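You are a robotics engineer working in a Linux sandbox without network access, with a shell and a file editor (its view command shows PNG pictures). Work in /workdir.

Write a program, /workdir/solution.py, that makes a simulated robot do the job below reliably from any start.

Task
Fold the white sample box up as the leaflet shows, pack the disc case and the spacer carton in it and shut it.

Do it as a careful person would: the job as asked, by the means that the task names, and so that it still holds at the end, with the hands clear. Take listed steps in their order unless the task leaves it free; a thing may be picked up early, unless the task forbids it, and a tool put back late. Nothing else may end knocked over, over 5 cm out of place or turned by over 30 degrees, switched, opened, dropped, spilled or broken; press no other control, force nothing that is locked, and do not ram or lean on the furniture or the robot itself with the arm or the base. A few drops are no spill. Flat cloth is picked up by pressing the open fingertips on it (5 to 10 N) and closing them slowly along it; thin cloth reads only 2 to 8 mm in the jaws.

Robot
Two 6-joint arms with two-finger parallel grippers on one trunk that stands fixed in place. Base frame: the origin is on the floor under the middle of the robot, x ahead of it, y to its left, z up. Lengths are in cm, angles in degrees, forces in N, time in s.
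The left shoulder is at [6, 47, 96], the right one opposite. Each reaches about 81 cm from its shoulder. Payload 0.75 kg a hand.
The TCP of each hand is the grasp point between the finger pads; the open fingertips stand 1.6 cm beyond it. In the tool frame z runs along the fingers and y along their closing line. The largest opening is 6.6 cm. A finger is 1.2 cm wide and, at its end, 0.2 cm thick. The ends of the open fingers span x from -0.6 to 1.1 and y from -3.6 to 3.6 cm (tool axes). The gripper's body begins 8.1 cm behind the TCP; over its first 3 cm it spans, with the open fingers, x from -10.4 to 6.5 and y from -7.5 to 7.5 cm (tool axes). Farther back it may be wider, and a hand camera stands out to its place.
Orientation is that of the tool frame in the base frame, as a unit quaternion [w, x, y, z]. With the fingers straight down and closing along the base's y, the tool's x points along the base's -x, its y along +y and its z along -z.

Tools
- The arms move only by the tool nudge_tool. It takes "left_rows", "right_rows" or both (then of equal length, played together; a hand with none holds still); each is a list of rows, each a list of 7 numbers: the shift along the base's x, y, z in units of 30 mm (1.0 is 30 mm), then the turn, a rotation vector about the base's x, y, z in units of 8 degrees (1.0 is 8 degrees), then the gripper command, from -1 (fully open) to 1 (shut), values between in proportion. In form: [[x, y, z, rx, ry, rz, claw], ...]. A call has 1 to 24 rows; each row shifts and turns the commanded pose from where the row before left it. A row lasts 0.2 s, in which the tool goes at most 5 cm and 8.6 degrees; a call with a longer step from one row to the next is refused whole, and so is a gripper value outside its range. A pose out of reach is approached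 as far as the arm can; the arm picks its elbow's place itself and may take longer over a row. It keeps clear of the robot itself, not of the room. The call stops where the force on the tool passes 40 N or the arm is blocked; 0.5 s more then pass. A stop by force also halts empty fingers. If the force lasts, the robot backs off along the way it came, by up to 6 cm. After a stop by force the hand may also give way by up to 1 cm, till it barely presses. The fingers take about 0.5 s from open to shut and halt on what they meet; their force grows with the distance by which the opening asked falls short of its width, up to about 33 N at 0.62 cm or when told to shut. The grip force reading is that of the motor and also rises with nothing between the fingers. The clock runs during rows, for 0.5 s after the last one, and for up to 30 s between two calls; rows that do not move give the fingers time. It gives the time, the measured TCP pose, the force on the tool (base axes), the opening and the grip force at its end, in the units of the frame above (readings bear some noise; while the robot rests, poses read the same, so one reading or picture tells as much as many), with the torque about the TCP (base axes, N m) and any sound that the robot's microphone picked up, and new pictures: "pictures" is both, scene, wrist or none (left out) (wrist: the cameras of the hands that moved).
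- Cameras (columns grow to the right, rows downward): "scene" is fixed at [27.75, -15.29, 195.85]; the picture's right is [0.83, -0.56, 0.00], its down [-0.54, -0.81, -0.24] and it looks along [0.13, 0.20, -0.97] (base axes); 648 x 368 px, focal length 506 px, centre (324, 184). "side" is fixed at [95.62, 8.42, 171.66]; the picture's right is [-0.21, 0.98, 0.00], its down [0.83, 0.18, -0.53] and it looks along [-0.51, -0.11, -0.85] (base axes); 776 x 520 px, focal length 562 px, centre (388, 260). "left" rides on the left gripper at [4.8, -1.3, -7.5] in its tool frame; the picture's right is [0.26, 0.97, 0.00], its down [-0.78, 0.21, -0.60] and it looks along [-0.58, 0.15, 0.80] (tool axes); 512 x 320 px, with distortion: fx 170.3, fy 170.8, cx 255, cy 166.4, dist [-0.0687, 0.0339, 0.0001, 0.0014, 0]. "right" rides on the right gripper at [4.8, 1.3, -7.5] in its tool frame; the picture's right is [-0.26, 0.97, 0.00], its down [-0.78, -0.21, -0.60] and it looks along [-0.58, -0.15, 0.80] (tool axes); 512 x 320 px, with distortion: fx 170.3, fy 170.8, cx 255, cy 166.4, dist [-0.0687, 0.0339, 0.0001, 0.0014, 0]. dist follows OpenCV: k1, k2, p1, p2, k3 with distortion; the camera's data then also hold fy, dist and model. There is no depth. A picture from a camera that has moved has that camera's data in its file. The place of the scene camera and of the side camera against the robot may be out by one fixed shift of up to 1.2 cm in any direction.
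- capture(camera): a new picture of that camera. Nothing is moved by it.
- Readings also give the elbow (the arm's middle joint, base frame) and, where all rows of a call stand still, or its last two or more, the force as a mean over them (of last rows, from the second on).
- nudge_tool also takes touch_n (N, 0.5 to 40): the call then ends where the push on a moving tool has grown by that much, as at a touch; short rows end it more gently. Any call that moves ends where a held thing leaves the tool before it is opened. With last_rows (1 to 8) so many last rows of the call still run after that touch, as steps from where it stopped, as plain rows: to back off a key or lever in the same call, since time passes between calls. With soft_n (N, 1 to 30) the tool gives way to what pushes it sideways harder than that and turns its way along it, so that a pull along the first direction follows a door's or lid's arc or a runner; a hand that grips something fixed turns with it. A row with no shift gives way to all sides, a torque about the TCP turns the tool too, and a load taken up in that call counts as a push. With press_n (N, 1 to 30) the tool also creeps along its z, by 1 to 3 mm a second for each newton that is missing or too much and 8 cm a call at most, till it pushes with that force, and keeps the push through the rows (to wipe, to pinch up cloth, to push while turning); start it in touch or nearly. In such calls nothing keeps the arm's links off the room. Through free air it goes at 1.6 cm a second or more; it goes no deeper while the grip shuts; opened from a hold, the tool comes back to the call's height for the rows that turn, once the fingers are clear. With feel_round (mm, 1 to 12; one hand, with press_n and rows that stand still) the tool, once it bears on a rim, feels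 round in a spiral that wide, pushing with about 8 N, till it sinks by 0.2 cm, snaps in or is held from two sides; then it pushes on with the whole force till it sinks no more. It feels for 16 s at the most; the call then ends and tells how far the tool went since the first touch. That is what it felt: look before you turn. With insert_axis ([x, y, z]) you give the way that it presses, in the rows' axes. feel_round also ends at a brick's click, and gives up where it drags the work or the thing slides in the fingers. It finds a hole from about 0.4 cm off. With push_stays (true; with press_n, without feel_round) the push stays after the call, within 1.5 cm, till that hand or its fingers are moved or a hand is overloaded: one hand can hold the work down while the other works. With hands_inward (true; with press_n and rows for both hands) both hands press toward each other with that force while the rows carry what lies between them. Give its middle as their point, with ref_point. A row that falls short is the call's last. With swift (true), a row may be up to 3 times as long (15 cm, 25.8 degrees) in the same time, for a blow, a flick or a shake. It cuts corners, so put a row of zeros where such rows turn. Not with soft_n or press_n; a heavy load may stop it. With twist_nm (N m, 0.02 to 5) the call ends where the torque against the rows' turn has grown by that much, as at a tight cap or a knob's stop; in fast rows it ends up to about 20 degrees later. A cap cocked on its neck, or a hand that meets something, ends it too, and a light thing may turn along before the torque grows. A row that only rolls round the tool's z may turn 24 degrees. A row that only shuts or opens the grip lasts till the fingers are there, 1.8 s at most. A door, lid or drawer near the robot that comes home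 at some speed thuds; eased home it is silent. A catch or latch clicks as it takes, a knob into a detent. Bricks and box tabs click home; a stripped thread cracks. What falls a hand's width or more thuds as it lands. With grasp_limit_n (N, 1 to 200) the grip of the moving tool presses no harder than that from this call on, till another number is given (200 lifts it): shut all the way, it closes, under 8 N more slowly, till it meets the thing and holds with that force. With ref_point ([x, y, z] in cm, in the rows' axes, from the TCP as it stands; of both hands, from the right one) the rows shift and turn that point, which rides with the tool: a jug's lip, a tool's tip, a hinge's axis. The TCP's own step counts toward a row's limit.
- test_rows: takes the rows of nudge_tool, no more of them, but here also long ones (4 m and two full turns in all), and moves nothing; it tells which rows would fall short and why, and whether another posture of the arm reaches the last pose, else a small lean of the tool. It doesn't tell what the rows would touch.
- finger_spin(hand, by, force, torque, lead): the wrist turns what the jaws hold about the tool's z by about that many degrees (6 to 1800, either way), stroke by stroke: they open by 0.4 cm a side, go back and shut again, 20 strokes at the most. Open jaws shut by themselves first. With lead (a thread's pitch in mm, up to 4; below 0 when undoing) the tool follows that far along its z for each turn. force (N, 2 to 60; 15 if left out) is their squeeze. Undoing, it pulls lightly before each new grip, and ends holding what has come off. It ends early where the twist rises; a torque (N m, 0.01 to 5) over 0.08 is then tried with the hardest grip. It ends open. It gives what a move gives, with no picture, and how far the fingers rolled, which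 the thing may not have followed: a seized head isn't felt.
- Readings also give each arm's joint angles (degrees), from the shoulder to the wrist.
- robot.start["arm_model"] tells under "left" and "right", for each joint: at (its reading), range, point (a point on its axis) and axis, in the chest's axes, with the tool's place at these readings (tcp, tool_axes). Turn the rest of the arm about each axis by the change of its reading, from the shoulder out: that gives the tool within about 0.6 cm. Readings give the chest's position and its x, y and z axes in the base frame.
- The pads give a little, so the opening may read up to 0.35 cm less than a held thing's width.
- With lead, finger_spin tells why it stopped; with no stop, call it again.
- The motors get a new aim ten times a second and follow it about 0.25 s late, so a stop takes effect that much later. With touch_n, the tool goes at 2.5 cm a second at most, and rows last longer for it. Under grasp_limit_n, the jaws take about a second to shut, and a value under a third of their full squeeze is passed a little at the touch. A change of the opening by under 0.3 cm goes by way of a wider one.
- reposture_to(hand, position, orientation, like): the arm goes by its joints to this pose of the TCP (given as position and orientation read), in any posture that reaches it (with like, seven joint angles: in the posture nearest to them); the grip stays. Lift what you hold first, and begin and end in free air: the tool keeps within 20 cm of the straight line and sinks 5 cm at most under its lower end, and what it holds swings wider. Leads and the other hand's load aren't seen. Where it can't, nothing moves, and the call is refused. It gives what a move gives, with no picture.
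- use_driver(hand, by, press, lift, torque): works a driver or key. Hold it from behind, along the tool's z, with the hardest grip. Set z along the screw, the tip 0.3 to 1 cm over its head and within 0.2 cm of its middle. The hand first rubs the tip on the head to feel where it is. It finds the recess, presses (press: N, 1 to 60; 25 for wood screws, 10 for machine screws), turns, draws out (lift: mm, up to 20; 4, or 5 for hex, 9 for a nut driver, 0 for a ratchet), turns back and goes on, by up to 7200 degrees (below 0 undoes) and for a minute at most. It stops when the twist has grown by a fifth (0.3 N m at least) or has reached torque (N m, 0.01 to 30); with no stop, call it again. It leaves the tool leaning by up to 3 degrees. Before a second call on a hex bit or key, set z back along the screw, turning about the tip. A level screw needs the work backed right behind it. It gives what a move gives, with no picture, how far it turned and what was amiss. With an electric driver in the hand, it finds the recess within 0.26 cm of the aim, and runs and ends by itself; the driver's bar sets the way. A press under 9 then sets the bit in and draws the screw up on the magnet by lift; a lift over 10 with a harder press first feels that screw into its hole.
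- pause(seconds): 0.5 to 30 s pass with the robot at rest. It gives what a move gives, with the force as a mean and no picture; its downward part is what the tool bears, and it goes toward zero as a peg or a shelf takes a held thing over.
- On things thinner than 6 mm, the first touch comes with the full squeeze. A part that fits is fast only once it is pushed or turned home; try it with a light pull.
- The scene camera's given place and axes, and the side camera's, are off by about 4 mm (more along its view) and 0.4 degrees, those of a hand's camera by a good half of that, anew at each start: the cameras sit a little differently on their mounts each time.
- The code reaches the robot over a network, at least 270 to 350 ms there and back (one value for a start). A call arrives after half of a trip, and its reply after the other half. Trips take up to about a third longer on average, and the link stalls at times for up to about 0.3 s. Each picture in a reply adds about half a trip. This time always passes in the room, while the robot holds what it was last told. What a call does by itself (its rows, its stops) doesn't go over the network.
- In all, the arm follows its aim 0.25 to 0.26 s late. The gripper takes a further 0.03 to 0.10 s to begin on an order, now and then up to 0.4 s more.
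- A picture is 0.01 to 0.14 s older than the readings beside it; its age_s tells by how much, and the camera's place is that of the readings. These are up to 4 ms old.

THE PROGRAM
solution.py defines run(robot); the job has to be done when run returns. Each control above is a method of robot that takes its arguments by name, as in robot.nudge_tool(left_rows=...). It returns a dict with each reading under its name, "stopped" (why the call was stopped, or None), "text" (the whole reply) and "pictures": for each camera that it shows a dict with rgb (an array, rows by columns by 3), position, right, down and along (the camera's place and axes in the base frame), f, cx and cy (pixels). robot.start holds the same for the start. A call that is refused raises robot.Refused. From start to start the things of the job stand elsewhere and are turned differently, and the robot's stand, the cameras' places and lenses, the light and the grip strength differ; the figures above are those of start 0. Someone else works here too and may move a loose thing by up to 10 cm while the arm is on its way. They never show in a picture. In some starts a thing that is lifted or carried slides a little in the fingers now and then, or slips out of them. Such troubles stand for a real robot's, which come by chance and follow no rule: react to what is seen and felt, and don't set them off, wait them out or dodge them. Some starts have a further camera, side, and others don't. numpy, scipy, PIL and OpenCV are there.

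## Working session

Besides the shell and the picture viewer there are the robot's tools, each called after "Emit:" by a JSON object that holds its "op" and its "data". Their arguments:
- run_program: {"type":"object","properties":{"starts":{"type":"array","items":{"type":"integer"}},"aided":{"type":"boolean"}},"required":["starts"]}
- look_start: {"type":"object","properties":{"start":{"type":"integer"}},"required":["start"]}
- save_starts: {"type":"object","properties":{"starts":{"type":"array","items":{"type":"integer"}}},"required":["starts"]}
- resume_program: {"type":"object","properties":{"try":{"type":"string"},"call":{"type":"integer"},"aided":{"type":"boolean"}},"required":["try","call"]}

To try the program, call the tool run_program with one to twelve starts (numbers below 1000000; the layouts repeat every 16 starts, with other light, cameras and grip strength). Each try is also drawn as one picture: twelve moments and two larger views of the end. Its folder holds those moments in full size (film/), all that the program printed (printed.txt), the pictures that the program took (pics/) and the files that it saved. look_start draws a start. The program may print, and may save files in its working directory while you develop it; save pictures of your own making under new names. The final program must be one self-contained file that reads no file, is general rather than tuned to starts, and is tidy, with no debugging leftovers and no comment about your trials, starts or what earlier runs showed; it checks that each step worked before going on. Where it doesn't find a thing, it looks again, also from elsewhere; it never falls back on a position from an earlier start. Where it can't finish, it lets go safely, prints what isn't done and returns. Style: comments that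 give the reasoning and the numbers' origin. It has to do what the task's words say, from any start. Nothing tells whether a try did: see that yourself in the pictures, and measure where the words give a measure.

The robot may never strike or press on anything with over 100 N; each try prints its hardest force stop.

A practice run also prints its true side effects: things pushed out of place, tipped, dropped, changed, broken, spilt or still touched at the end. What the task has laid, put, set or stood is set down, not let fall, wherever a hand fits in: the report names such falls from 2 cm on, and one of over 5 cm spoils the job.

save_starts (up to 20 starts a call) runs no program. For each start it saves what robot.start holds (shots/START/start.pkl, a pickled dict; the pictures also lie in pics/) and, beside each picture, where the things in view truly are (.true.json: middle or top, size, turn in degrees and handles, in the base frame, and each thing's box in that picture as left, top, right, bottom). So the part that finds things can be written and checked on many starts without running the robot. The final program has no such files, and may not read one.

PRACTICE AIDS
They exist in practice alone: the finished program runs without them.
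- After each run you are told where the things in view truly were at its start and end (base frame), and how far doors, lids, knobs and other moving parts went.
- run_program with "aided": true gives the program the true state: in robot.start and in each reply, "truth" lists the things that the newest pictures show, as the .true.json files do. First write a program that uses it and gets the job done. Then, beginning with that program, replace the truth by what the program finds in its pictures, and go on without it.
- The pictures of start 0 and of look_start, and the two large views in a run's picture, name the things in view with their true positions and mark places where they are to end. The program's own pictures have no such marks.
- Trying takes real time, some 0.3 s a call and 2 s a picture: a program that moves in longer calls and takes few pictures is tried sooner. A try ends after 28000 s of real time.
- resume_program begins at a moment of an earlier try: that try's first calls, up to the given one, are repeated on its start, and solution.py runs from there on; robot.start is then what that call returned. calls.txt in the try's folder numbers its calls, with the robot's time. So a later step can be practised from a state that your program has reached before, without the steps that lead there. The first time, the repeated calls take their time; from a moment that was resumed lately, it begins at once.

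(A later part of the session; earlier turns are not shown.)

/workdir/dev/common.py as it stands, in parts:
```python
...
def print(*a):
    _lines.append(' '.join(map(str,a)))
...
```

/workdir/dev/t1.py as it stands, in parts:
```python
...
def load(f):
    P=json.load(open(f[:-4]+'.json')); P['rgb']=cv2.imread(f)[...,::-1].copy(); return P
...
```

```bash
cd /workdir; cat src/h_fold.py
```

```text
# ---------------------------------------------------------------- folding

PRESS = 24.0     # a planted fingertip holds about half of this sideways


def peak_for(rest):
    """A crease springs back to five eighths of the angle that it was bent to, less 4 degrees. Its
    friction also keeps it at any angle up to 15 degrees short of that."""
    return (rest + 4) / 0.625


class Folder(Planner):
    """The steps that fold the blank."""

    def __init__(self, robot):
        super().__init__(robot)
        self.roles = make_roles()
        self.todo = list(self.roles)
        self.set = {}       # the angles to which flaps have sprung back

    def choose(self, step):
        """Hands and settings for a step. If none will do, the box is moved to where some will."""
        for _ in range(4):
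            plan = self.plan(self.roles[step])
            if plan:
                self.park(*(hand for hand in HANDS if hand not in dict(plan)))
                return plan
            self.relocate([step] + [other for other in self.todo if other != step and other in self.roles])
        raise Failed("no hand reaches the %s" % step)

    def handles(self):
        return [flap for flap in SIDES + LID_FLAPS if self.tracker.angles()[flap] > 60]

    def find_place(self, steps, pinch):
        """The nearest place to which the box can be drawn and where most of the next steps can be
        done: the boxes on the way there, the hand and the settings of its pinch."""
        B, c = self.tracker.box()
        outline = marks(fold(self.tracker.angles()))[0][::3]
        footing = np.array([(x, y, 0) for x in (-5, 5) for y in (-5, 11)])

        def room(box):
            return min(self.clearance(outline @ box[0].T + box[1], 0) - 2, -self.table.distance(footing @ box[0].T + box[1]).max())

        moves = [(x, y, yaw) for x in range(-24, 25, 2) for y in range(-30, 31, 3) for yaw in range(-60, 61, 10)]
        least, best, most = min(0, room((B, c)) - 0.01), None, 0
        for x, y, yaw in sorted(moves, key=lambda m: np.hypot(np.hypot(m[0], m[1]), 0.3 * m[2])):
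            end = rot(EZ, yaw) @ B, c + vec(x, y, 0)
            if not (30 < end[1][0] < 54 and abs(end[1][1]) < 25) or room(end) < 0:
                continue
            if not all(self.plan(self.roles[step], end, 1.0) for step in steps[most::-1]):
                continue
            way = [(rot(EZ, s * yaw) @ B, c + s * vec(x, y, 0)) for s in np.linspace(0, 1, 8)]
            if min(map(room, way)) < least:
                continue
            pinches = []
            for hand in HANDS:
                costs = np.full((len(way), len(pinch.cost)), np.inf)
                for row, box in zip(costs, way):
                    index, cost, _ = self.options(hand, pinch, box, 0, ())
                    row[index] = cost
                pinches.append((costs.max(0).min(), hand, costs.max(0).argmin()))
            cost, hand, index = min(pinches)
            if cost < np.inf:
                best, most = (way, hand, pinch.settings[index]), most + 1
                while most < len(steps) and self.plan(self.roles[steps[most]], end, 1.0):
                    most += 1
                if most == len(steps):
                    break
        self.found = most
        return best

    def relocate(self, steps):
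        """Draws the box over the table by one of its upright flaps."""
        place = self.handles() and self.find_place(steps, pinch_role(self.handles(), self.tracker.angles()))
        if not place:
            raise Failed("the box cannot be brought to where a hand reaches the %s" % steps[0])
        way, hand, settings = place
        self.park(HANDS[hand == "left"])
        p, R = self.pinch(hand, settings)
        self.move(hand, *((c + B @ (p + 0.1 * EZ), B @ R) for B, c in way), step=1)
        self.settle(hand, within=0.3)
        self.note("drawn", hand, self.found)
        self.tracker.put(*way[-1])
        self.unpinch(hand, settings)
        self.measure(hand, {settings[0]: (self.tracker.angles()[settings[0]], 3)}, 1.5)

    def pinch(self, hand, settings):
        angles = self.tracker.angles()
        self.approach(hand, *pinch_pose(settings, angles, 5), 3.5)
        self.go(hand, pinch_pose(settings, angles), (None, None, 0), (), (), (), grasp_limit_n=25)
        if not 0.05 < self.arms[hand].gap < 0.6:
            raise Stopped("the fingers missed the %s" % settings[0])
        return pinch_pose(settings, angles)

    def unpinch(self, hand, settings):
        """Leaves a flap as far folded as it will stay; its friction keeps it where it is left."""
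        flap, angles = settings[0], self.tracker.angles()
        if self.set.get(flap, 0) > 75:
            angles[flap] = 89 if flap in SIDES else self.set[flap]
            self.go(hand, (*pinch_pose(settings, angles), None, 0 * EZ), (), step=0.3)
            self.tracker.expect(flap, angles[flap], 2)
        self.go(hand, (*pinch_pose(settings, angles), 3.5), (), pinch_pose(settings, angles, 5))

    def approach(self, hand, p, R, opening):
        """Takes a hand to a pose in free air by the box, and corrects it by its own camera."""
        if np.linalg.norm(self.local(hand)[0] - p) > 3 or np.trace(self.local(hand)[1].T @ R) < 2.8:
            self.travel(hand, *self.world(p, R)[:2], opening)
        self.go(hand, (p, R, opening))
        self.sight(hand, p, R)

    def sight(self, hand, p, R):
        for _ in range(3):
            self.settle(hand, *self.world(p, R)[:2])
            self.look(hand)
            if np.linalg.norm(self.local(hand)[0] - p) < 0.35:
                break

    def measure(self, hand, guesses, slid=0.5):
        """Finds the box again, and the angles of hinges given as name: (guess, spread)."""
        self.tracker.disturb(slid, 3 * slid)
        for hinge, (guess, spread) in guesses.items():
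            self.tracker.expect(hinge, guess, spread)
        if slid > 0.6:
            self.look("scene")
        view = self.look(hand)
        for hinge, (guess, spread) in guesses.items():
            self.tracker.scan(view, hinge, guess, spread)

    def bent(self, flap):
        angles = self.tracker.angles()
        return angles[flap] + (angles["top"] if flap == "inner" else 0)

    def guess(self, flap, angle, spread):
        if flap == "inner":
            return {"inner": (angle, spread)}
        return {flap: (angle, spread)}

    def level(self, hand, flap, pose, tilt):
        """Rolls the pressed hand until the outer fingertip only just bears on the table. The
        torque about the TCP tells how the load is shared. Returns the tilt that was found."""
        arm, axis = self.arms[hand], self.tracker.box()[0] @ cross(PANELS[flap][2], EZ)
        below = False       # whether the outer tip has been felt to bear
        for _ in range(14):
            outer = 0.5 + 100 * axis @ self.reply[hand + "_moment"] / (PRESS * arm.gap)
            below |= outer > 0.3
            if below and outer < 0.3 or tilt < -7:
                break
            tilt += (0.5 if outer > 0.75 else 0.25) if below else -0.7
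            self.go(hand, pose(tilt), ())
        return tilt

    def stroke(self, hand, flap, settings, grip):
        """Plants one fingertip inside the hinge, nips the flap's edge with the other one and rolls
        the hand over the planted tip. Only friction carries the edge. It is scarcest at 14 to 17
        degrees, where the crease begins to yield, so the hand goes slowly there; what little set a
        slipped stroke leaves lets the next one get the fingertip under the edge."""
        arm, (depth, _, inset), angle = self.arms[hand], edge_of(flap), self.bent(flap)
        inset += 0.85 * (flap == "inner" and angle > 6)     # now on the front wall, so that both hinges bend
        span = inset + depth * np.cos(np.radians(angle))
        tilt, wide = -3 if angle < 6 else -0.5, min(OPEN, span + 0.6 + angle / 30)
        grip = np.interp(angle, (6, 25), (grip, 7))

        def pose(tilt, gap=wide, lift=0.0):
            return straddle(flap, settings, inset, tilt, gap, lift)[:2]

        self.approach(hand, *pose(tilt, wide, 1.5 + depth * np.sin(np.radians(angle))), wide)
        self.sight(hand, *pose(tilt, wide, 0.8))
        self.go(hand, pose(tilt), (None, None, None, -np.interp(angle, (6, 25), (PRESS, 14)) * EZ), (), step=0.4)
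        if angle < 6:
            tilt = self.level(hand, flap, pose, tilt)
        self.go(hand, (None, None, span - 1.5), pose(tilt, (span + wide) / 2), pose(tilt, span), (), (), (),
                grasp_limit_n=5 if angle < 6 else grip)
        gap, peak = min(span, arm.gap + 0.1), 0
        self.note("shut", hand, span)
        if angle > 6 or arm.gap > span - 0.8:
            # From about 30 degrees on the edge slides up the finger as the jaws shut.
            while angle > 22 and gap > 1.3 and arm.gap < arm.opening + 0.5:
                gap = max(1.2, min(gap, arm.gap) - 1.2)
                self.go(hand, (*pose(0, gap + 0.6), gap + 0.6), (*pose(0, gap), gap), (), ())
                self.note("gap", hand, gap)
            gap = min(span, arm.gap + 0.1)
            self.go(hand, pose(tilt + 1, gap), pose(tilt + 2.5, gap))
            slow = np.r_[2.5, 2.5, 4, 6, 8, np.arange(10, 18, 0.7)] if angle < 6 else vec(5, 8, 12, 17)
            for tilts in (tilt + slow, (19, 22, 25, 28), (31, 34, 37, 40)):
                self.go(hand, *(pose(t, gap * (1 - 0.05 * (t / 33) ** 2)) for t in tilts), grasp_limit_n=grip)
                self.note("tilt", hand, tilts[-1])
                tilt = tilts[-1]
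                if gap > 2 and self.reply[hand + "_grip_force"] < 3:
                    break
                peak = 120 if gap < 2 else angle + 1.2 * tilt
        gap = arm.gap
        if gap < 2:
            self.go(hand, pose(0, gap), step=1)
            tilt = 0
        self.go(hand, (*pose(tilt, gap), None, 0 * EZ), (*pose(tilt, gap, 0.3), gap + 0.5), (*pose(tilt, gap + 1, 1), min(OPEN, gap + 1.5)),
                (*pose(tilt, OPEN, 2.5), OPEN), pose(0, OPEN, 5.5))
        rest = max(angle, 0.625 * peak - 9 * (1 + 0.5 * (flap == "inner")))
        self.measure(hand, self.guess(flap, rest, 8), 1.0 if peak > 90 else 0.4)

    def overbend(self, hand, flap, settings, peak, seconds=8):
        """Plants one fingertip as far inside the hinge as the jaws allow, and with the other one
        presses the standing flap down toward it. The lever is two thirds of that inset, which
        keeps the hand's tilt under 42 degrees."""
        depth, angle = edge_of(flap)[0], self.bent(flap)
        double = flap == "inner"        # its two hinges act like one between them, above the board
        shift, rise = (0.35, 0.35) if double else (0, 0)
        inset = min(5.0 if double else 5.6, 6.1 - (depth + shift) * np.cos(np.radians(angle)))
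        lever, inward = 0.67 * inset - CARD / 2 - rise, -PANELS[flap][2]
        if inset < depth - 0.3:         # the flap's edge would meet the planted finger
            peak = min(peak, 157)

        def pose(tilt, gap, lift=0.0):
            return straddle(flap, settings, inset + shift, tilt, gap, lift)

        self.approach(hand, *pose(3, OPEN, 6.2))
        self.go(hand, pose(3, OPEN, 0.7))
        self.go(hand, pose(3, OPEN), (None, None, None, -18 * EZ), step=0.4)
        way = []
        for theta in np.radians(np.arange(peak, angle, -6)[::-1]):
            side = CARD / 2 + rise
            x, z = inset + lever * np.cos(theta) + side * np.sin(theta), rise + lever * np.sin(theta) - side * np.cos(theta) - CARD / 2
            help_ = 2 * np.sin(theta) * np.clip((np.degrees(theta) - angle) / 40, 0, 1)
            way.append((*pose(np.degrees(np.arctan2(z, x)), np.hypot(x, z)), help_ * inward - 18 * EZ))
        self.go(hand, *way, (), step=1, grasp_limit_n=200)
        self.note("over", hand, peak)
        self.take(self.robot.pause(seconds=seconds))
        self.note("held", hand, peak)
        self.go(hand, *((*point[:3], -10 * EZ) for point in way[::-2]), (None, None, None, 0 * EZ), step=1)
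        self.go(hand, pose(20, 6.2, 1), pose(3, OPEN, 3), pose(3, OPEN, 6.2), (pose(3, OPEN, 6.5)[0] + 3 * inward,))
        # A side that is laid right over swings its ears outward, as they meet the blank.
        ears = {ear: (np.interp(peak, (140, 165), (0, -35)), 10) for ear in EARS if PANELS[ear][0] == flap}
        self.measure(hand, {**self.guess(flap, max(angle, 0.625 * peak - 9 * (1 + double)), 6), **ears}, 1.0)

    def crease(self, flap, goal, within=4):
        """Bends a flap that lies flat until it stays at the angle goal."""
        extra = 0
        for attempt in range(12):
            angle = self.set[flap] = self.bent(flap)
            if angle > goal - within:
                return
            (hand, settings), = self.choose(flap)
            try:
                if angle < 50:
                    self.stroke(hand, flap, settings, (12, 11, 13, 10)[attempt % 4])
                else:
                    self.overbend(hand, flap, settings, min(178, peak_for(goal) + 8 + 12 * (flap == "inner") + extra))
                    extra += min(4, goal - self.bent(flap))
            except Stopped:
                self.withdraw(hand)
                self.measure(hand, self.guess(flap, angle + 10, 15), 1.5)
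        raise Failed("the %s would not stay folded" % flap)

    def hold(self, hand, p, R, gap):
        """Presses the blank to the table with both fingertips."""
        self.approach(hand, p + HOVER * EZ, R, gap)
        self.go(hand, (p + 0.7 * EZ,))
        self.go(hand, (p,), (None, None, None, -14 * EZ), step=0.4)

    def let_go(self, hand):
        self.go(hand, (None, None, None, 0 * EZ), (self.local(hand)[0] + HOVER * EZ,))

    def push(self, hand, poses, limit=6.0):
        """Follows poses against a resistance. The arm gives way by up to a centimetre for 3 N, so
        the force that it is missing is added as it goes, up to limit."""
        arm = self.arms[hand]
        for pose in poses:
            J = arm.fk(arm.q)[2][:3]
            miss = (arm.target()[0] - arm.pose()[0]) * [1, 1, 0]
            load = arm.load + 0.7 * np.linalg.solve(J / STIFFNESS @ J.T, miss)
            self.move(hand, (*self.world(*pose)[:3], load * min(1, limit / (np.linalg.norm(load) + 1e-9))), step=1)
            self.note("push", hand, np.linalg.norm(arm.load))

    def fold_ear(self, ear, goal=89):
        """One hand pinches the side and presses it down while the other one pushes the ear round."""
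        (hand, R), (holder, settings) = self.choose(ear)
        side, peak = PANELS[ear][0], peak_for(goal) + 6
        if self.in_way(hand, holder, pinch_pose(settings, self.tracker.angles())):
            self.park(hand)
        self.pinch(holder, settings)
        self.go(holder, pinch_pose(settings, {side: HELD}), (None, None, None, -12 * EZ), step=0.3)
        self.tracker.expect(side, HELD, 3)
        for _ in range(3):
            angle = self.tracker.angles()[ear]
            angle = -62 if angle < 20 else angle - 25
            self.approach(hand, *ear_pose(ear, R, HELD, angle, 3.5))
            self.go(hand, *(ear_pose(ear, R, HELD, a) for a in np.arange(angle, 135, 12)))
            self.push(hand, [ear_pose(ear, R, HELD, peak)] * 3, 3)
            self.go(hand, *((*ear_pose(ear, R, HELD, a), 0 * EZ) for a in np.arange(peak, 62, -15)), ear_pose(ear, R, HELD, 65, 4))
            self.measure(hand, {ear: (goal, 7), side: (HELD, 3)}, 0.2)
            if self.tracker.angles()[ear] > goal - 7:
                break
            peak = min(165, peak + goal - self.tracker.angles()[ear])
        else:
            raise Failed("the %s would not stay folded" % ear)
        self.unpinch(holder, settings)

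    def in_way(self, hand, holder, spot):
        arm = self.arms[holder]
        q = arm.ik(*self.world(*spot)[:2])[0] - arm.error
        return between(self.balls(hand, self.arms[hand].q), self.balls(holder, q)) < 9

    def brace(self, step):
        """Chooses both hands for a step and has the second one hold the floor down."""
        (hand, settings), (holder, spot), *rest = self.choose(step)
        if not self.arms[holder].load.any() or np.linalg.norm(self.local(holder)[0] - spot[0]) > 1 or np.trace(self.local(holder)[1].T @ spot[1]) < 2.9:
            for each in HANDS:
                if self.arms[each].load.any():
                    self.let_go(each)
            if self.in_way(hand, holder, spot):
                self.park(hand)
            self.hold(holder, *spot)
        return hand, settings, *rest

    def raise_front(self):
        """Lifts the front wall by the inner wall, so that it stays ajar and a fingertip gets under it."""
        hand, settings = self.brace("raise")
        angle = self.tracker.angles()["front"]
        self.approach(hand, *front_pinch(settings, angle, 4.5)[:2], 4)
        self.go(hand, (*front_pinch(settings, angle)[:2], 4), (None, None, 0), (), (), (), grasp_limit_n=20)
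        self.note("pinched", hand, 0)
        self.go(hand, *(front_pinch(settings, a) for a in np.linspace(angle, 42, 8)), step=0.5)
        self.note("raised", hand, 50)
        self.take(self.robot.pause(seconds=4))
        self.go(hand, *(front_pinch(settings, a) for a in (34, 26, 18)), (None, None, 4), (), (*front_pinch(settings, 18, 4.5)[:2], OPEN))
        self.measure(hand, {"front": (20, 5), "inner": (self.tracker.angles()["inner"] - 5, 5)}, 0.2)

    def lock_front(self):
        """Raises the front wall with the outer finger, then rolls the inner wall over the ears
        with the inner finger and squeezes its tabs into the slots."""
        hand, settings, (helper, (top, R)) = self.brace("front")
        clicks = self.clicks
        angle = self.tracker.angles()["front"]
        u, z = spoke(5.9, angle)
        self.approach(hand, *front_pose(settings, u + 1.2, z + HOVER, 32, OPEN))
        self.go(hand, front_pose(settings, u + 1.2, max(z - 0.8, 0.5), 32, OPEN))
        self.settle(hand)
        self.note("beside", hand, 0)
        self.go(hand, *(front_lift(settings, a) for a in np.arange(angle - 5, 70, 6)), step=0.7, grasp_limit_n=25)
        self.note("lift", hand, 70)
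        self.push(hand, [front_lift(settings, a) for a in (76, 82, 84, 84)], 4)
        self.push(hand, [front_roll(settings, a) for a in (70, 85, 100, 110, 120, 130, 140, 150, 160, 170, 180)], 4)
        self.go(hand, (None, None, 0), (), (), ())
        self.note("squeezed", hand, 0)
        for hinge, angle in (("front", 90), ("top", 55), ("inner", 124)):
            self.tracker.expect(hinge, angle, 1)
        self.let_go(helper)
        self.approach(helper, top + 3.5 * EZ, R, 0)
        self.go(helper, (top + 0.8 * EZ,))
        self.go(helper, (top,))
        # The inner wall only slides down while the jaws ease off. A light press brings its tabs
        # to the floor, the squeeze then draws them over the slots, and a hard press snaps them in.
        for press in (27, 30, 32):
            self.go(helper, (None, None, None, -15 * EZ), (), step=0.3)
            self.go(hand, (None, None, 1.02), (), (), (None, None, 1.35), ())
            self.note("open", hand, 1.35)
            self.arms[hand].goal = self.arms[hand].q.copy()
            self.go(hand, (front_roll(settings, 180)[0], None, 1.35), (None, None, 0), (), (), (), grasp_limit_n=200)
            self.note("squeezed", hand, 0)
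            self.go(helper, (None, None, None, -press * EZ), ())
            self.note("pressed", helper, press)
            self.go(hand, (None, None, 1.02), (), (), (None, None, 1.35), ())
            self.note("open", hand, 1.35)
            if self.clicks > clicks:
                break
        self.let_go(helper)
        p, R, _ = front_roll(settings, 180)
        self.go(hand, (p, R, None, 0 * EZ), (p, R, 2.6), (), (p + 6 * EZ,), (None, None, OPEN))
        if self.clicks == clicks:
            self.measure(hand, {"front": (52, 8), "top": (30, 8), "inner": (88, 8)}, 0.6)
            return False
        for hinge in ("front", "top", "inner", *SIDES, *EARS[2:]):
            self.tracker.expect(hinge, 90, 0.7)
        self.measure(hand, {}, 0.6)
        return True
```

```bash
cd /workdir; cat src/i_pack.py dev/common.py dev/devlib.py dev/e.py dev/head.py dev/build.sh dev/last.sh dev/mont.py
```

```text
# ---------------------------------------------------------------- packing

class Item:
    """A block to be packed: its size, its spot on the box's floor, and its axes and middle."""

    def __init__(self, name, size, spot):
        self.name, self.size, self.spot = name, vec(*size), vec(0, spot, CARD)
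        self.R, self.c = np.eye(3), None

    def corners(self):
        return (np.mgrid[-1:2:2, -1:2:2, -1:2:2].reshape(3, -1).T * self.size / 2) @ self.R.T + self.c

    def ground(self):
        """Level axes along it, and the point under its middle."""
        return rot(EZ, np.degrees(np.arctan2(self.R[1, 0], self.R[0, 0]))), self.c - self.size[2] / 2 * EZ


def make_items():
    """Side by side across the box, they leave room for the fingers, the wings and the tuck."""
    return [Item("disc case", (12.8, 5.4, 2.3), 3.5), Item("spacer carton", (11.5, 5.0, 2.2), -3.0)]


LEANS = (0, 10, -10, 18, -18, 25, -25, 30)


class Packer(Folder):
    """The steps that fill the box and shut it."""

    def raise_back(self):
        hand, settings = self.brace("back")
        self.approach(hand, *lid_pinch(settings, 0, 5), 3.5)
        self.go(hand, lid_pinch(settings, 0), (None, None, 0), (), (), (), grasp_limit_n=14)
        self.note("pinched", hand, 0)
        if not 0.05 < self.arms[hand].gap < 0.6:
            raise Stopped("the fingers missed the %s" % settings[0])
        for totals in np.split(np.linspace(0, LID_UP, 18), 3):
            self.go(hand, *(lid_pinch(settings, total) for total in totals), step=1)
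            self.note("lid", hand, totals[-1])
        self.take(self.robot.pause(seconds=3))
        self.go(hand, *(lid_pinch(settings, total) for total in np.linspace(LID_UP, 44, 7)), (None, None, 3), (), lid_pinch(settings, 44, 5), step=1.5)
        self.measure(hand, {"back": (40, 8), "lid": (2, 5)}, 0.3)
        self.let_go(HANDS[hand == "left"])

    def grasps(self, item, hand, leans):
        """For each lean with which this hand reaches the item, the cost and the settings."""
        role, found = grasp_role(leans, {}), {}
        for index, cost, _ in zip(*self.options(hand, role, item.ground(), 0, [item.name])):
            found.setdefault(role.settings[index][0], (cost, role.settings[index]))
        return found

    def pick(self, hand, item, settings):
        arm = self.arms[hand]

        def pose(lift):
            (B, c), (p, R) = item.ground(), grasp_pose(settings, lift)
            return B @ p + c, B @ R

        self.travel(hand, *pose(4), OPEN)
        for lift in (4, 2.3):
            self.settle(hand, *pose(lift))
            self.locate(item, self.look(hand))
        self.settle(hand, *pose(2.3))
        self.move(hand, pose(0), step=0.7)
        self.note("down", hand, 0)
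        self.move(hand, (None, None, item.size[1] - 1), (), (), (), (), grasp_limit_n=25)
        self.note("gripped", hand, 0)
        if abs(arm.gap - item.size[1]) > 0.5:
            raise Stopped("the fingers missed the %s" % item.name)
        p, R = arm.pose()
        arm.held = (item.corners() - p) @ R
        del self.solids[item.name]
        self.move(hand, pose(3), step=1, carrying=True)
        self.locate(item, self.look(hand))

    def place(self, hand, item, settings):
        arm = self.arms[hand]

        def pose(lift):
            p, R = grasp_pose(settings, lift)
            return p + item.spot, R

        self.travel(hand, *self.world(*pose(6.3))[:2])
        self.sight(hand, *pose(6.3))
        self.go(hand, pose(0.7), step=1, carrying=True)
        self.go(hand, pose(0), (None, None, None, -5 * EZ), step=0.3)
        self.note("set", hand, 0)
        self.go(hand, (None, None, item.size[1] + 0.8, 0 * EZ), (), (), pose(3), pose(HOVER), step=1.2)
        arm.held = np.zeros((0, 3))
        self.locate(item, self.look(hand))

    def pack(self, item):
        options = {hand: self.grasps(item, hand, LEANS) for hand in HANDS}
        hand = min(HANDS, key=lambda h: min(options[h].values(), default=(np.inf,))[0])
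        if not options[hand]:
            raise Failed("no hand reaches the %s" % item.name)
        self.roles[item.name] = [grasp_role(options[hand], self.tracker.angles(), item.spot, 6.3, [hand])]
        (hand, settings), = self.choose(item.name)
        self.pick(hand, item, options[hand][settings[0]][1])
        self.place(hand, item, settings)

    def shut(self):
        """One hand steadies the box while the other one swings the lid over until the tuck stands on
        the front wall. The first hand then pushes the tuck off the wall, and the lid goes home."""
        hand, settings = self.brace("lid")
        helper = HANDS[hand == "left"]
        spot = self.arms[helper].target()
        B, c = self.tracker.box()
        x, R = ((spot[0] - c) @ B)[0], B.T @ spot[1]
        angles = self.tracker.angles()
        total = angles["back"] + angles["lid"]

        def tucking(y, z=6.5):
            return vec(x, y - 0.48 * abs(R[1, 0]), z), R, 0.0

        self.approach(hand, *lid_push(settings, total, 2.5))
        self.go(hand, *(lid_push(settings, t) for t in np.arange(total, 143, 3)), lid_push(settings, 143), step=1.2)
        self.note("over", hand, 143)
        self.go(helper, (None, None, None, 0 * EZ), tucking(-9, 7.2), tucking(-11.5, 7.2), step=1)
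        self.go(hand, *(lid_push(settings, t) for t in (148, 153, 158, 162)), step=0.6)
        self.note("hover", hand, 162)
        self.go(helper, tucking(-9.8, 7.2), step=0.5)
        self.settle(helper, within=0.2)
        self.note("near", helper, 162)
        self.push(helper, [tucking(y, 7.2) for y in (-8.6, -8, -7.5, -7.5)], 5)
        self.go(hand, lid_push(settings, 165), step=0.3)
        self.note("down", hand, 165)
        self.push(helper, [tucking(-7.7, 6.6)], 5)
        self.go(hand, lid_push(settings, 168.5), step=0.3)
        self.note("in", hand, 168.5)
        self.go(helper, (*tucking(-11.5, 6.8), 0 * EZ), step=1)
        self.note("left", hand, 168.5)
        self.go(hand, lid_push(settings, 180), (None, None, None, -10 * EZ), (), step=0.4)
        self.note("pressed", hand, 0)
        self.let_go(helper)
        self.let_go(hand)
        self.measure(hand, {"back": (90, 2), "lid": (90, 8)}, 0.6)
def note(g,tag,h,v):
    a=g.arms[h]; B,c=g.tracker.box()
    print('   #%d %s %.1f'%(g.robot.n,tag,v),'gap %.2f g%.0f'%(a.gap,g.reply[h+'_grip_force']),'F',(a.force@B).round(0),'miss',(a.pose()[0]-a.target()[0])@B,fmt(g.robot.angles()),'box',*g.robot.T['box']['centre'][:2],g.robot.T['box']['tilt'])
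Folder.note=note
USE_TRUTH=True
_measure=Folder.measure
def measure(g,hand,guesses,*a,**k):
    _measure(g,hand,guesses,*a,**k); A=g.tracker.angles(); T=g.robot.angles(); b=g.robot.T.get('box')
    print('#%d measured'%g.robot.n,*['%s guess %.0f seen %.1f+-%.1f true %.1f;'%(n,v[0],A[n],np.degrees(g.tracker.P[g.tracker.index(n),g.tracker.index(n)]**.5),T.get(n,-99)) for n,v in guesses.items()],'fit %.2f %d'%g.fit,b and 'box off %s %.1f'%(g.tracker.x[:2]-b['centre'][:2],np.degrees(g.tracker.x[3])-b['yaw']))
    if USE_TRUTH:
        for n in HINGES:
            if n in T and abs(T[n]-A[n])>3: g.tracker.expect(n,T[n],1.5)
    save(g,str(g.robot.n),True)
Folder.measure=measure
_choose=Folder.choose
def choose(g,*roles,**k):
    r=_choose(g,*roles,**k); print('#%d chose'%g.robot.n,*[(h,s if isinstance(s,tuple) and np.isscalar(s[1]) else (s[0],-s[1][:,2],s[1][:,1]) if isinstance(s,tuple) else (-s[:,2],s[:,1])) for h,s in r]); return r
Folder.choose=choose
def calib(g,h,pts):
    a=g.arms[h]; rng=np.random.default_rng(0); other=HANDS[h=='left']; g.park(other)
    for x,y in pts:
        Rs=[rot(EZ,rng.uniform(-180,180))@DOWN@rot(EY,rng.uniform(5,30)) for i in range(40)]; p=vec(x,y,rng.uniform(5,9))
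        role=Role([(rng.uniform(0,3),R,[(p,R,OPEN)]) for R in Rs],{}); i=g.options(h,role,g.tracker.box(),1,())[0]
        if len(i): g.travel(h,*g.world(p,role.settings[i[0]])[:2],OPEN); g.look(h)
def truth_things(g):
    for n,size in (('disc case',(12.8,5.4,2.3)),('spacer carton',(11.5,5,2.2)),('leaflet',(42,19.3,26.5))):
        t=g.robot.T.get(n)
        if t: g.solids[n]=Solid.block(size,vec(*t['centre']),rot(EZ,t['yaw']))
def setup(robot,cls):
    g=begin(robot,cls); g.quiet=1
    if not g.resumed:
        truth_box(g); g.table=Solid([(-1,0,0,-24)]); g.park(*HANDS); g.look('scene')
        truth_things(g)
        calib(g,'left',[(0,14),(8,10),(-6,10),(0,25),(0,0)]); calib(g,'right',[(0,-14),(8,-10),(-6,-10),(0,0),(-5,5)]); save(g,'cal')
    truth_things(g); return g

import builtins
_lines=[]
def print(*a):
    _lines.append(' '.join(map(str,a)))
def flush(n=3):
    open('out.txt','w').write('\n'.join(_lines)+'\n'); builtins.print('\n'.join(l[:200] for l in _lines[-n:]))
_travel=Planner.travel
def travel(g,h,*a,**k):
    t=time.process_time(); _travel(g,h,*a,**k)
    if g.lack>0: print('   #%d travel lack %.1f'%(g.robot.n,g.lack),h,'%.1fs'%(time.process_time()-t))
Planner.travel=travel
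def locate(g,item,view):
    t=g.robot.T[item.name]; print('   #%d item'%g.robot.n,item.name,t['centre'],t['yaw'],t['tilt'],'in box',inbox(g,vec(*t['centre'])))
    b=g.robot.T['box']; off=np.r_[g.tracker.x[:2]-b['centre'][:2],g.tracker.x[2]-74]
    item.c=vec(*t['centre'])+off; item.R=rot(EZ,t['yaw']+np.degrees(g.tracker.x[3])-b['yaw'])
if not hasattr(Packer,'locate'): Packer.locate=locate

# ================================================================ development only
import pickle, base64, zlib, time
np.set_printoptions(precision=2,suppress=True,linewidth=220)
TN={'front wall':'front','wall top':'top','inner wall':'inner','back wall':'back','lid flap':'tuck','left lid wing':'left wing','right lid wing':'right wing'}
def short(n):
    n=n.replace('white sample box','box').replace('box ',''); return TN.get(n,n)
class Spy:
    """Wraps the robot: keeps truth, counts calls, logs."""
    def __init__(s,robot):
        s.robot=robot; s.start=robot.start; s.Refused=robot.Refused; s.T={}; s.n=0; s.L=[]; s.rig=None; s.note(robot.start)
    def note(s,r):
        for t in r.get('truth') or []: s.T[short(t['name'])]=t
    def __getattr__(s,name):
        f=getattr(s.robot,name)
        def g(**kw):
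            r=f(**kw); s.n+=1; s.note(r)
            if name!='capture':
                extra=[x for x in r['text'].split('\n') if not x.startswith(('left_','right_','chest','t:','stops so far','right joints','left joints'))]
                if extra: print('   #%d'%s.n,' | '.join(extra)[:260])
                if s.rig: s.L.append(dict(n=s.n,name=name,r={k:v for k,v in r.items() if k not in('pictures','text','truth')},hands=[h for h in HANDS if h+'_rows' in kw or kw.get('hand')==h],
                    arms={h:dict(aim=a.aim,goal=a.goal,heading=a.heading,load=a.load,error=a.error) for h,a in s.rig.arms.items()}))
            return r
        return g
    def dump(s): pickle.dump((s.start.get('arm_model'),s.L),open('log.pkl','wb'))
    def angles(s): return {k:t['now'] for k,t in s.T.items() if 'now' in t}
def fmt(d,lim=0.7): return ' '.join('%s=%.0f'%(''.join(w[0] for w in k.split()).upper() if ' ' in k else k,v) for k,v in d.items() if abs(v)>lim)
def W(g,*p):
    B,c=g.tracker.box(); return c+B@vec(*p)
def inbox(g,p):
    B,c=g.tracker.box(); return (p-c)@B
def rep(g,h,tag=''):
    a=g.arms[h]; B,c=g.tracker.box(); p,R=a.pose(); T=g.robot.T.get('box')
    print('#%d'%g.robot.n,tag,h[0],'tip',inbox(g,p),'miss',(p-a.target()[0])@B,'F',(a.force@B).round(1),'gap',a.gap,g.reply[h+'_grip_force'],fmt(g.robot.angles()),T and (T['centre'][:2],T['yaw'],T['tilt']))
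def truth_angles(g,sd=1.):
    for k,v in g.robot.angles().items():
        if k in HINGES: g.tracker.expect(k,v,sd if abs(v)>.5 else .2)
def truth_box(g):
    T=g.robot.T['box']; g.tracker.x[:4]=[*T['centre'][:2],74,np.radians(T['yaw'])]
def draw(g,view,name):
    im=view.rgb[...,::-1].astype('u1'); im=cv2.resize(im,None,fx=2,fy=2,interpolation=cv2.INTER_CUBIC); uv,found,_=g.tracker.last
    for u,f in zip(uv,found): cv2.circle(im,(int(u[0]*2+1),int(u[1]*2+1)),1,(0,200,0) if f else (0,0,255),-1)
    cv2.imwrite(name+'.jpg',im)
def begin(robot,cls=None):
    spy=Spy(robot); cls=cls or Rig
    if 'STATE' in globals() and robot.start['t']>0:
        d,spy.n,T=dec(pickle.loads(zlib.decompress(base64.b64decode(STATE))),{}); g=cls.__new__(cls); g.__dict__.update(d); g.robot=spy; spy.T={**T,**spy.T}; g.resumed=True; g.__dict__.setdefault('set',{}); g.__dict__.setdefault('clicks',0); g.roles=make_roles(); [(a.__dict__.setdefault('sure',True),a.__dict__.setdefault('held',np.zeros((0,3)))) for a in g.arms.values()]
    else: g=cls(spy); g.resumed=False
    spy.rig=g; return g
def save(g,name,quiet=False):
    r=g.robot; d={k:v for k,v in g.__dict__.items() if k not in('robot','roles')}; d['reply']={k:v for k,v in d['reply'].items() if k not in('pictures','truth')}
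    open('state_%s.pkl'%name,'wb').write(dumps((d,r.n,r.T))); quiet or print('STATE',name,'call',r.n)
def enc(o,memo):
    if type(o).__name__ in('Arm','Tracker','Item','Solid') :
        if id(o) not in memo: memo[id(o)]=m={'__cls__':type(o).__name__}; m.update({k:enc(v,memo) for k,v in o.__dict__.items()})
        return memo[id(o)]
    if isinstance(o,dict): return {k:enc(v,memo) for k,v in o.items()}
    if isinstance(o,(list,tuple)): return type(o)(enc(v,memo) for v in o)
    return o
def dec(o,memo):
    if isinstance(o,dict) and '__cls__' in o:
        if id(o) not in memo:
            c=globals()[o['__cls__']]; memo[id(o)]=m=c.__new__(c); m.__dict__.update({k:dec(v,memo) for k,v in o.items() if k!='__cls__'})
        return memo[id(o)]
    if isinstance(o,dict): return {k:dec(v,memo) for k,v in o.items()}
    if isinstance(o,(list,tuple)): return type(o)(dec(v,memo) for v in o)
    return o
def dumps(o): return pickle.dumps(enc(o,{}))
_look=Rig.look
def look(g,camera,*a,**k):
    arm=g.arms.get(camera); p0=arm and inbox(g,arm.pose()[0]); T=g.tracker
    v=_look(g,camera,*a,**k); draw(g,v,'v%03d%s'%(g.robot.n,camera[0]))
    if g.__dict__.get('quiet'): pass
    elif arm: print('   look#%d'%g.robot.n,camera[0],'%.2f %d'%g.fit,'moved',inbox(g,arm.pose()[0])-p0,'mount',T.x[T.at[camera]][:3],'%.2f'%np.trace(T.P[T.at[camera],T.at[camera]])**.5)
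    else: print('   look#%d'%g.robot.n,camera,'%.2f %d'%g.fit,T.x[:3],np.degrees(T.x[3]).round(1))
    return v
Rig.look=look
def run(robot):
    g=setup(robot,Packer)
    def note(tag,h,v,n=g.note):
        n(tag,h,v)
        if tag in('hover','in','pressed'): g.robot.capture(camera='right'); g.robot.capture(camera='side')
    g.note=note; global save; save=lambda *a,**k:0
    try:
        g.todo=['lid']; [g.solids.pop(k,0) for k in ('disc case','spacer carton')]
        g.shut(); g.park(*HANDS); g.look('scene'); g.robot.pause(seconds=20);g.look('scene'); print(g.robot.angles())
    except Failed as e: print('FAILED',e)
    finally: g.robot.dump(); flush(0+1)
import glob,pickle,json,sys
for f in sorted(glob.glob('/workdir/src/[a-y]_*.py')): exec(compile(open(f).read(),f,'exec'))
np.set_printoptions(precision=2,suppress=True,linewidth=200)
def start(s): return pickle.load(open(f'/workdir/shots/{s}/start.pkl','rb'))
def truth(s):
    T={}
    for c in start(s)['pictures']:
        for t in json.load(open(f'/workdir/shots/{s}/pics/000_{c}.true.json'))['things']: T[t['name']]=t
    return T
def load_state(path,cls=None):
    src=open('/workdir/dev/devlib.py').read(); a=src.index('def dec('); b=src.index('def dumps'); exec(src[a:b],globals())
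    d,n,T=dec(pickle.load(open(path,'rb')),{}); cls=cls or Folder; g=cls.__new__(cls); g.__dict__.update(d); g.T=T; return g
def load_view(png):
    j=json.load(open(png[:-4]+'.json')); j['rgb']=cv2.imread(png)[...,::-1]; return View(png[:-4].split('_')[-1],j)
def drawfit(g,view,name,k=2):
    im=cv2.resize(view.rgb[...,::-1].astype('u1'),None,fx=k,fy=k,interpolation=cv2.INTER_CUBIC); uv,found,_=g.tracker.last
    for u,f in zip(uv,found): cv2.circle(im,(int((u[0]+.5)*k),int((u[1]+.5)*k)),1,(0,200,0) if f else (0,0,255),-1)
    cv2.imwrite(name,im)
#!/bin/bash
# build.sh [statefile]
cd /workdir; cat src/[a-y]_*.py dev/devlib.py dev/common.py dev/e.py > solution.py
if [ -n "$1" ]; then python -c "
import sys,zlib,base64
print('STATE=%r'%base64.b64encode(zlib.compress(open(sys.argv[1],'rb').read())).decode())" $1 >> solution.py; fi
python -c "import ast;ast.parse(open('solution.py').read())"
#!/bin/bash
cd /workdir; d=$(ls -dt runs/* | head -1); echo $d; cat $d/out.txt | sed 's/np.float64//g; s/array//g; s/  */ /g' | cut -c1-${1:-200}
import sys,cv2,glob,numpy as np,os
# usage: mont.py cols scale gain files...
cols=int(sys.argv[1]); sc=float(sys.argv[2]); gam=float(sys.argv[3]); fs=sys.argv[4:]
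ims=[]
for f in fs:
    im=cv2.imread(f); im=(255*(im/255.)**gam).astype(np.uint8)
    im=cv2.resize(im,None,fx=sc,fy=sc,interpolation=cv2.INTER_CUBIC if sc>1 else cv2.INTER_AREA)
    cv2.putText(im,os.path.basename(f)[:-4],(4,14),0,.5,(0,0,255),1); ims.append(im)
h=max(i.shape[0] for i in ims); w=max(i.shape[1] for i in ims)
ims=[cv2.copyMakeBorder(i,0,h-i.shape[0],0,w-i.shape[1],cv2.BORDER_CONSTANT) for i in ims]
while len(ims)%cols: ims.append(ims[0]*0)
cv2.imwrite('/workdir/dev/a.png',np.vstack([np.hstack(ims[j:j+cols]) for j in range(0,len(ims),cols)]))
```

```bash
cd /workdir; python dev/mont.py 3 1 1 shots/{0,1,3,5,6,10,12,14,15}/pics/000_scene.png; python - <<'E'
import json
j=json.load(open('/workdir/shots/0/pics/000_scene.true.json'))
for t in j['things']:
    if 'now' not in t: print(t)
print([k for k in j])
E
```

```text
{'name': 'white sample box', 'centre': [33.7, 9.0, 74.1], 'size': [18.3, 18.3, 0.3], 'yaw': 36.0, 'tilt': 0, 'foot_top_z': [74.0, 74.3], 'box': [241, 159, 336, 253]}
{'name': 'disc case', 'centre': [61.1, -11.1, 75.1], 'size': [12.8, 5.4, 2.3], 'yaw': -116.0, 'tilt': 0, 'foot_top_z': [74.0, 76.3], 'box': [411, 184, 443, 238]}
{'name': 'white sample box inside', 'top': [33.6, 9.1, 74.3], 'size': [15.6, 14.6], 'yaw': 36.0}
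{'name': 'spacer carton', 'centre': [65.5, 12.3, 75.1], 'size': [11.5, 5.0, 2.2], 'yaw': -20.0, 'tilt': 0, 'foot_top_z': [74.0, 76.2], 'box': [362, 111, 412, 141]}
{'name': 'leaflet', 'centre': [51.7, 46.5, 87.3], 'size': [42.0, 19.3, 26.5], 'yaw': -38.0, 'tilt': 0, 'foot_top_z': [74.0, 100.5], 'box': [171, 0, 354, 92]}
['time_s', 'things']
```

View /workdir/dev/a.png

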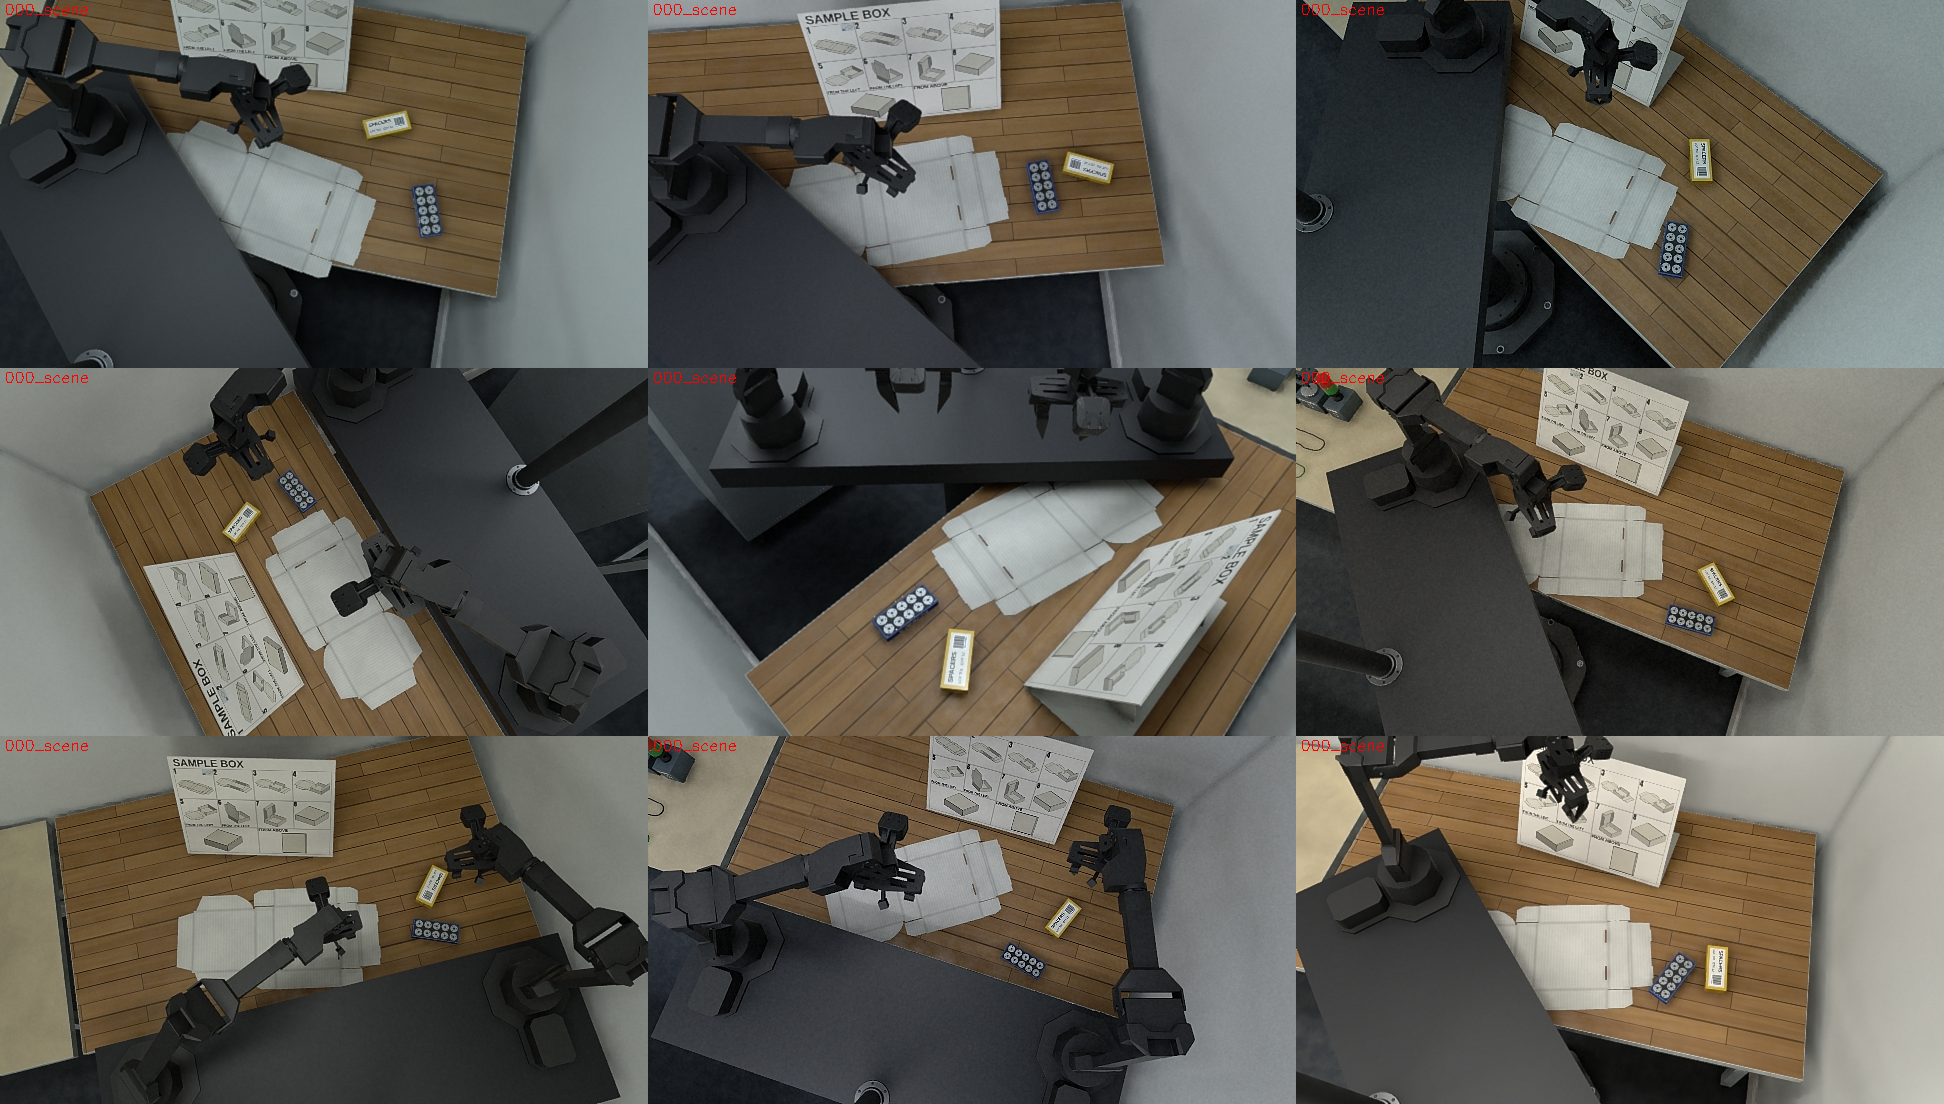

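```bash
cd /workdir; ls runs/056_start5/pics | grep -E '^11[1-5].*png'; python dev/mont.py 3 1.2 1 $(ls runs/056_start5/pics/{1119,1123,1128,1132,1139,1143,1149,1153}_*.png)
```

```text
1115_right.png
1119_right.png
1123_right.png
1128_right.png
1132_right.png
1136_right.png
1139_right.png
1143_right.png
1149_right.png
1153_right.png
1157_right.png
```

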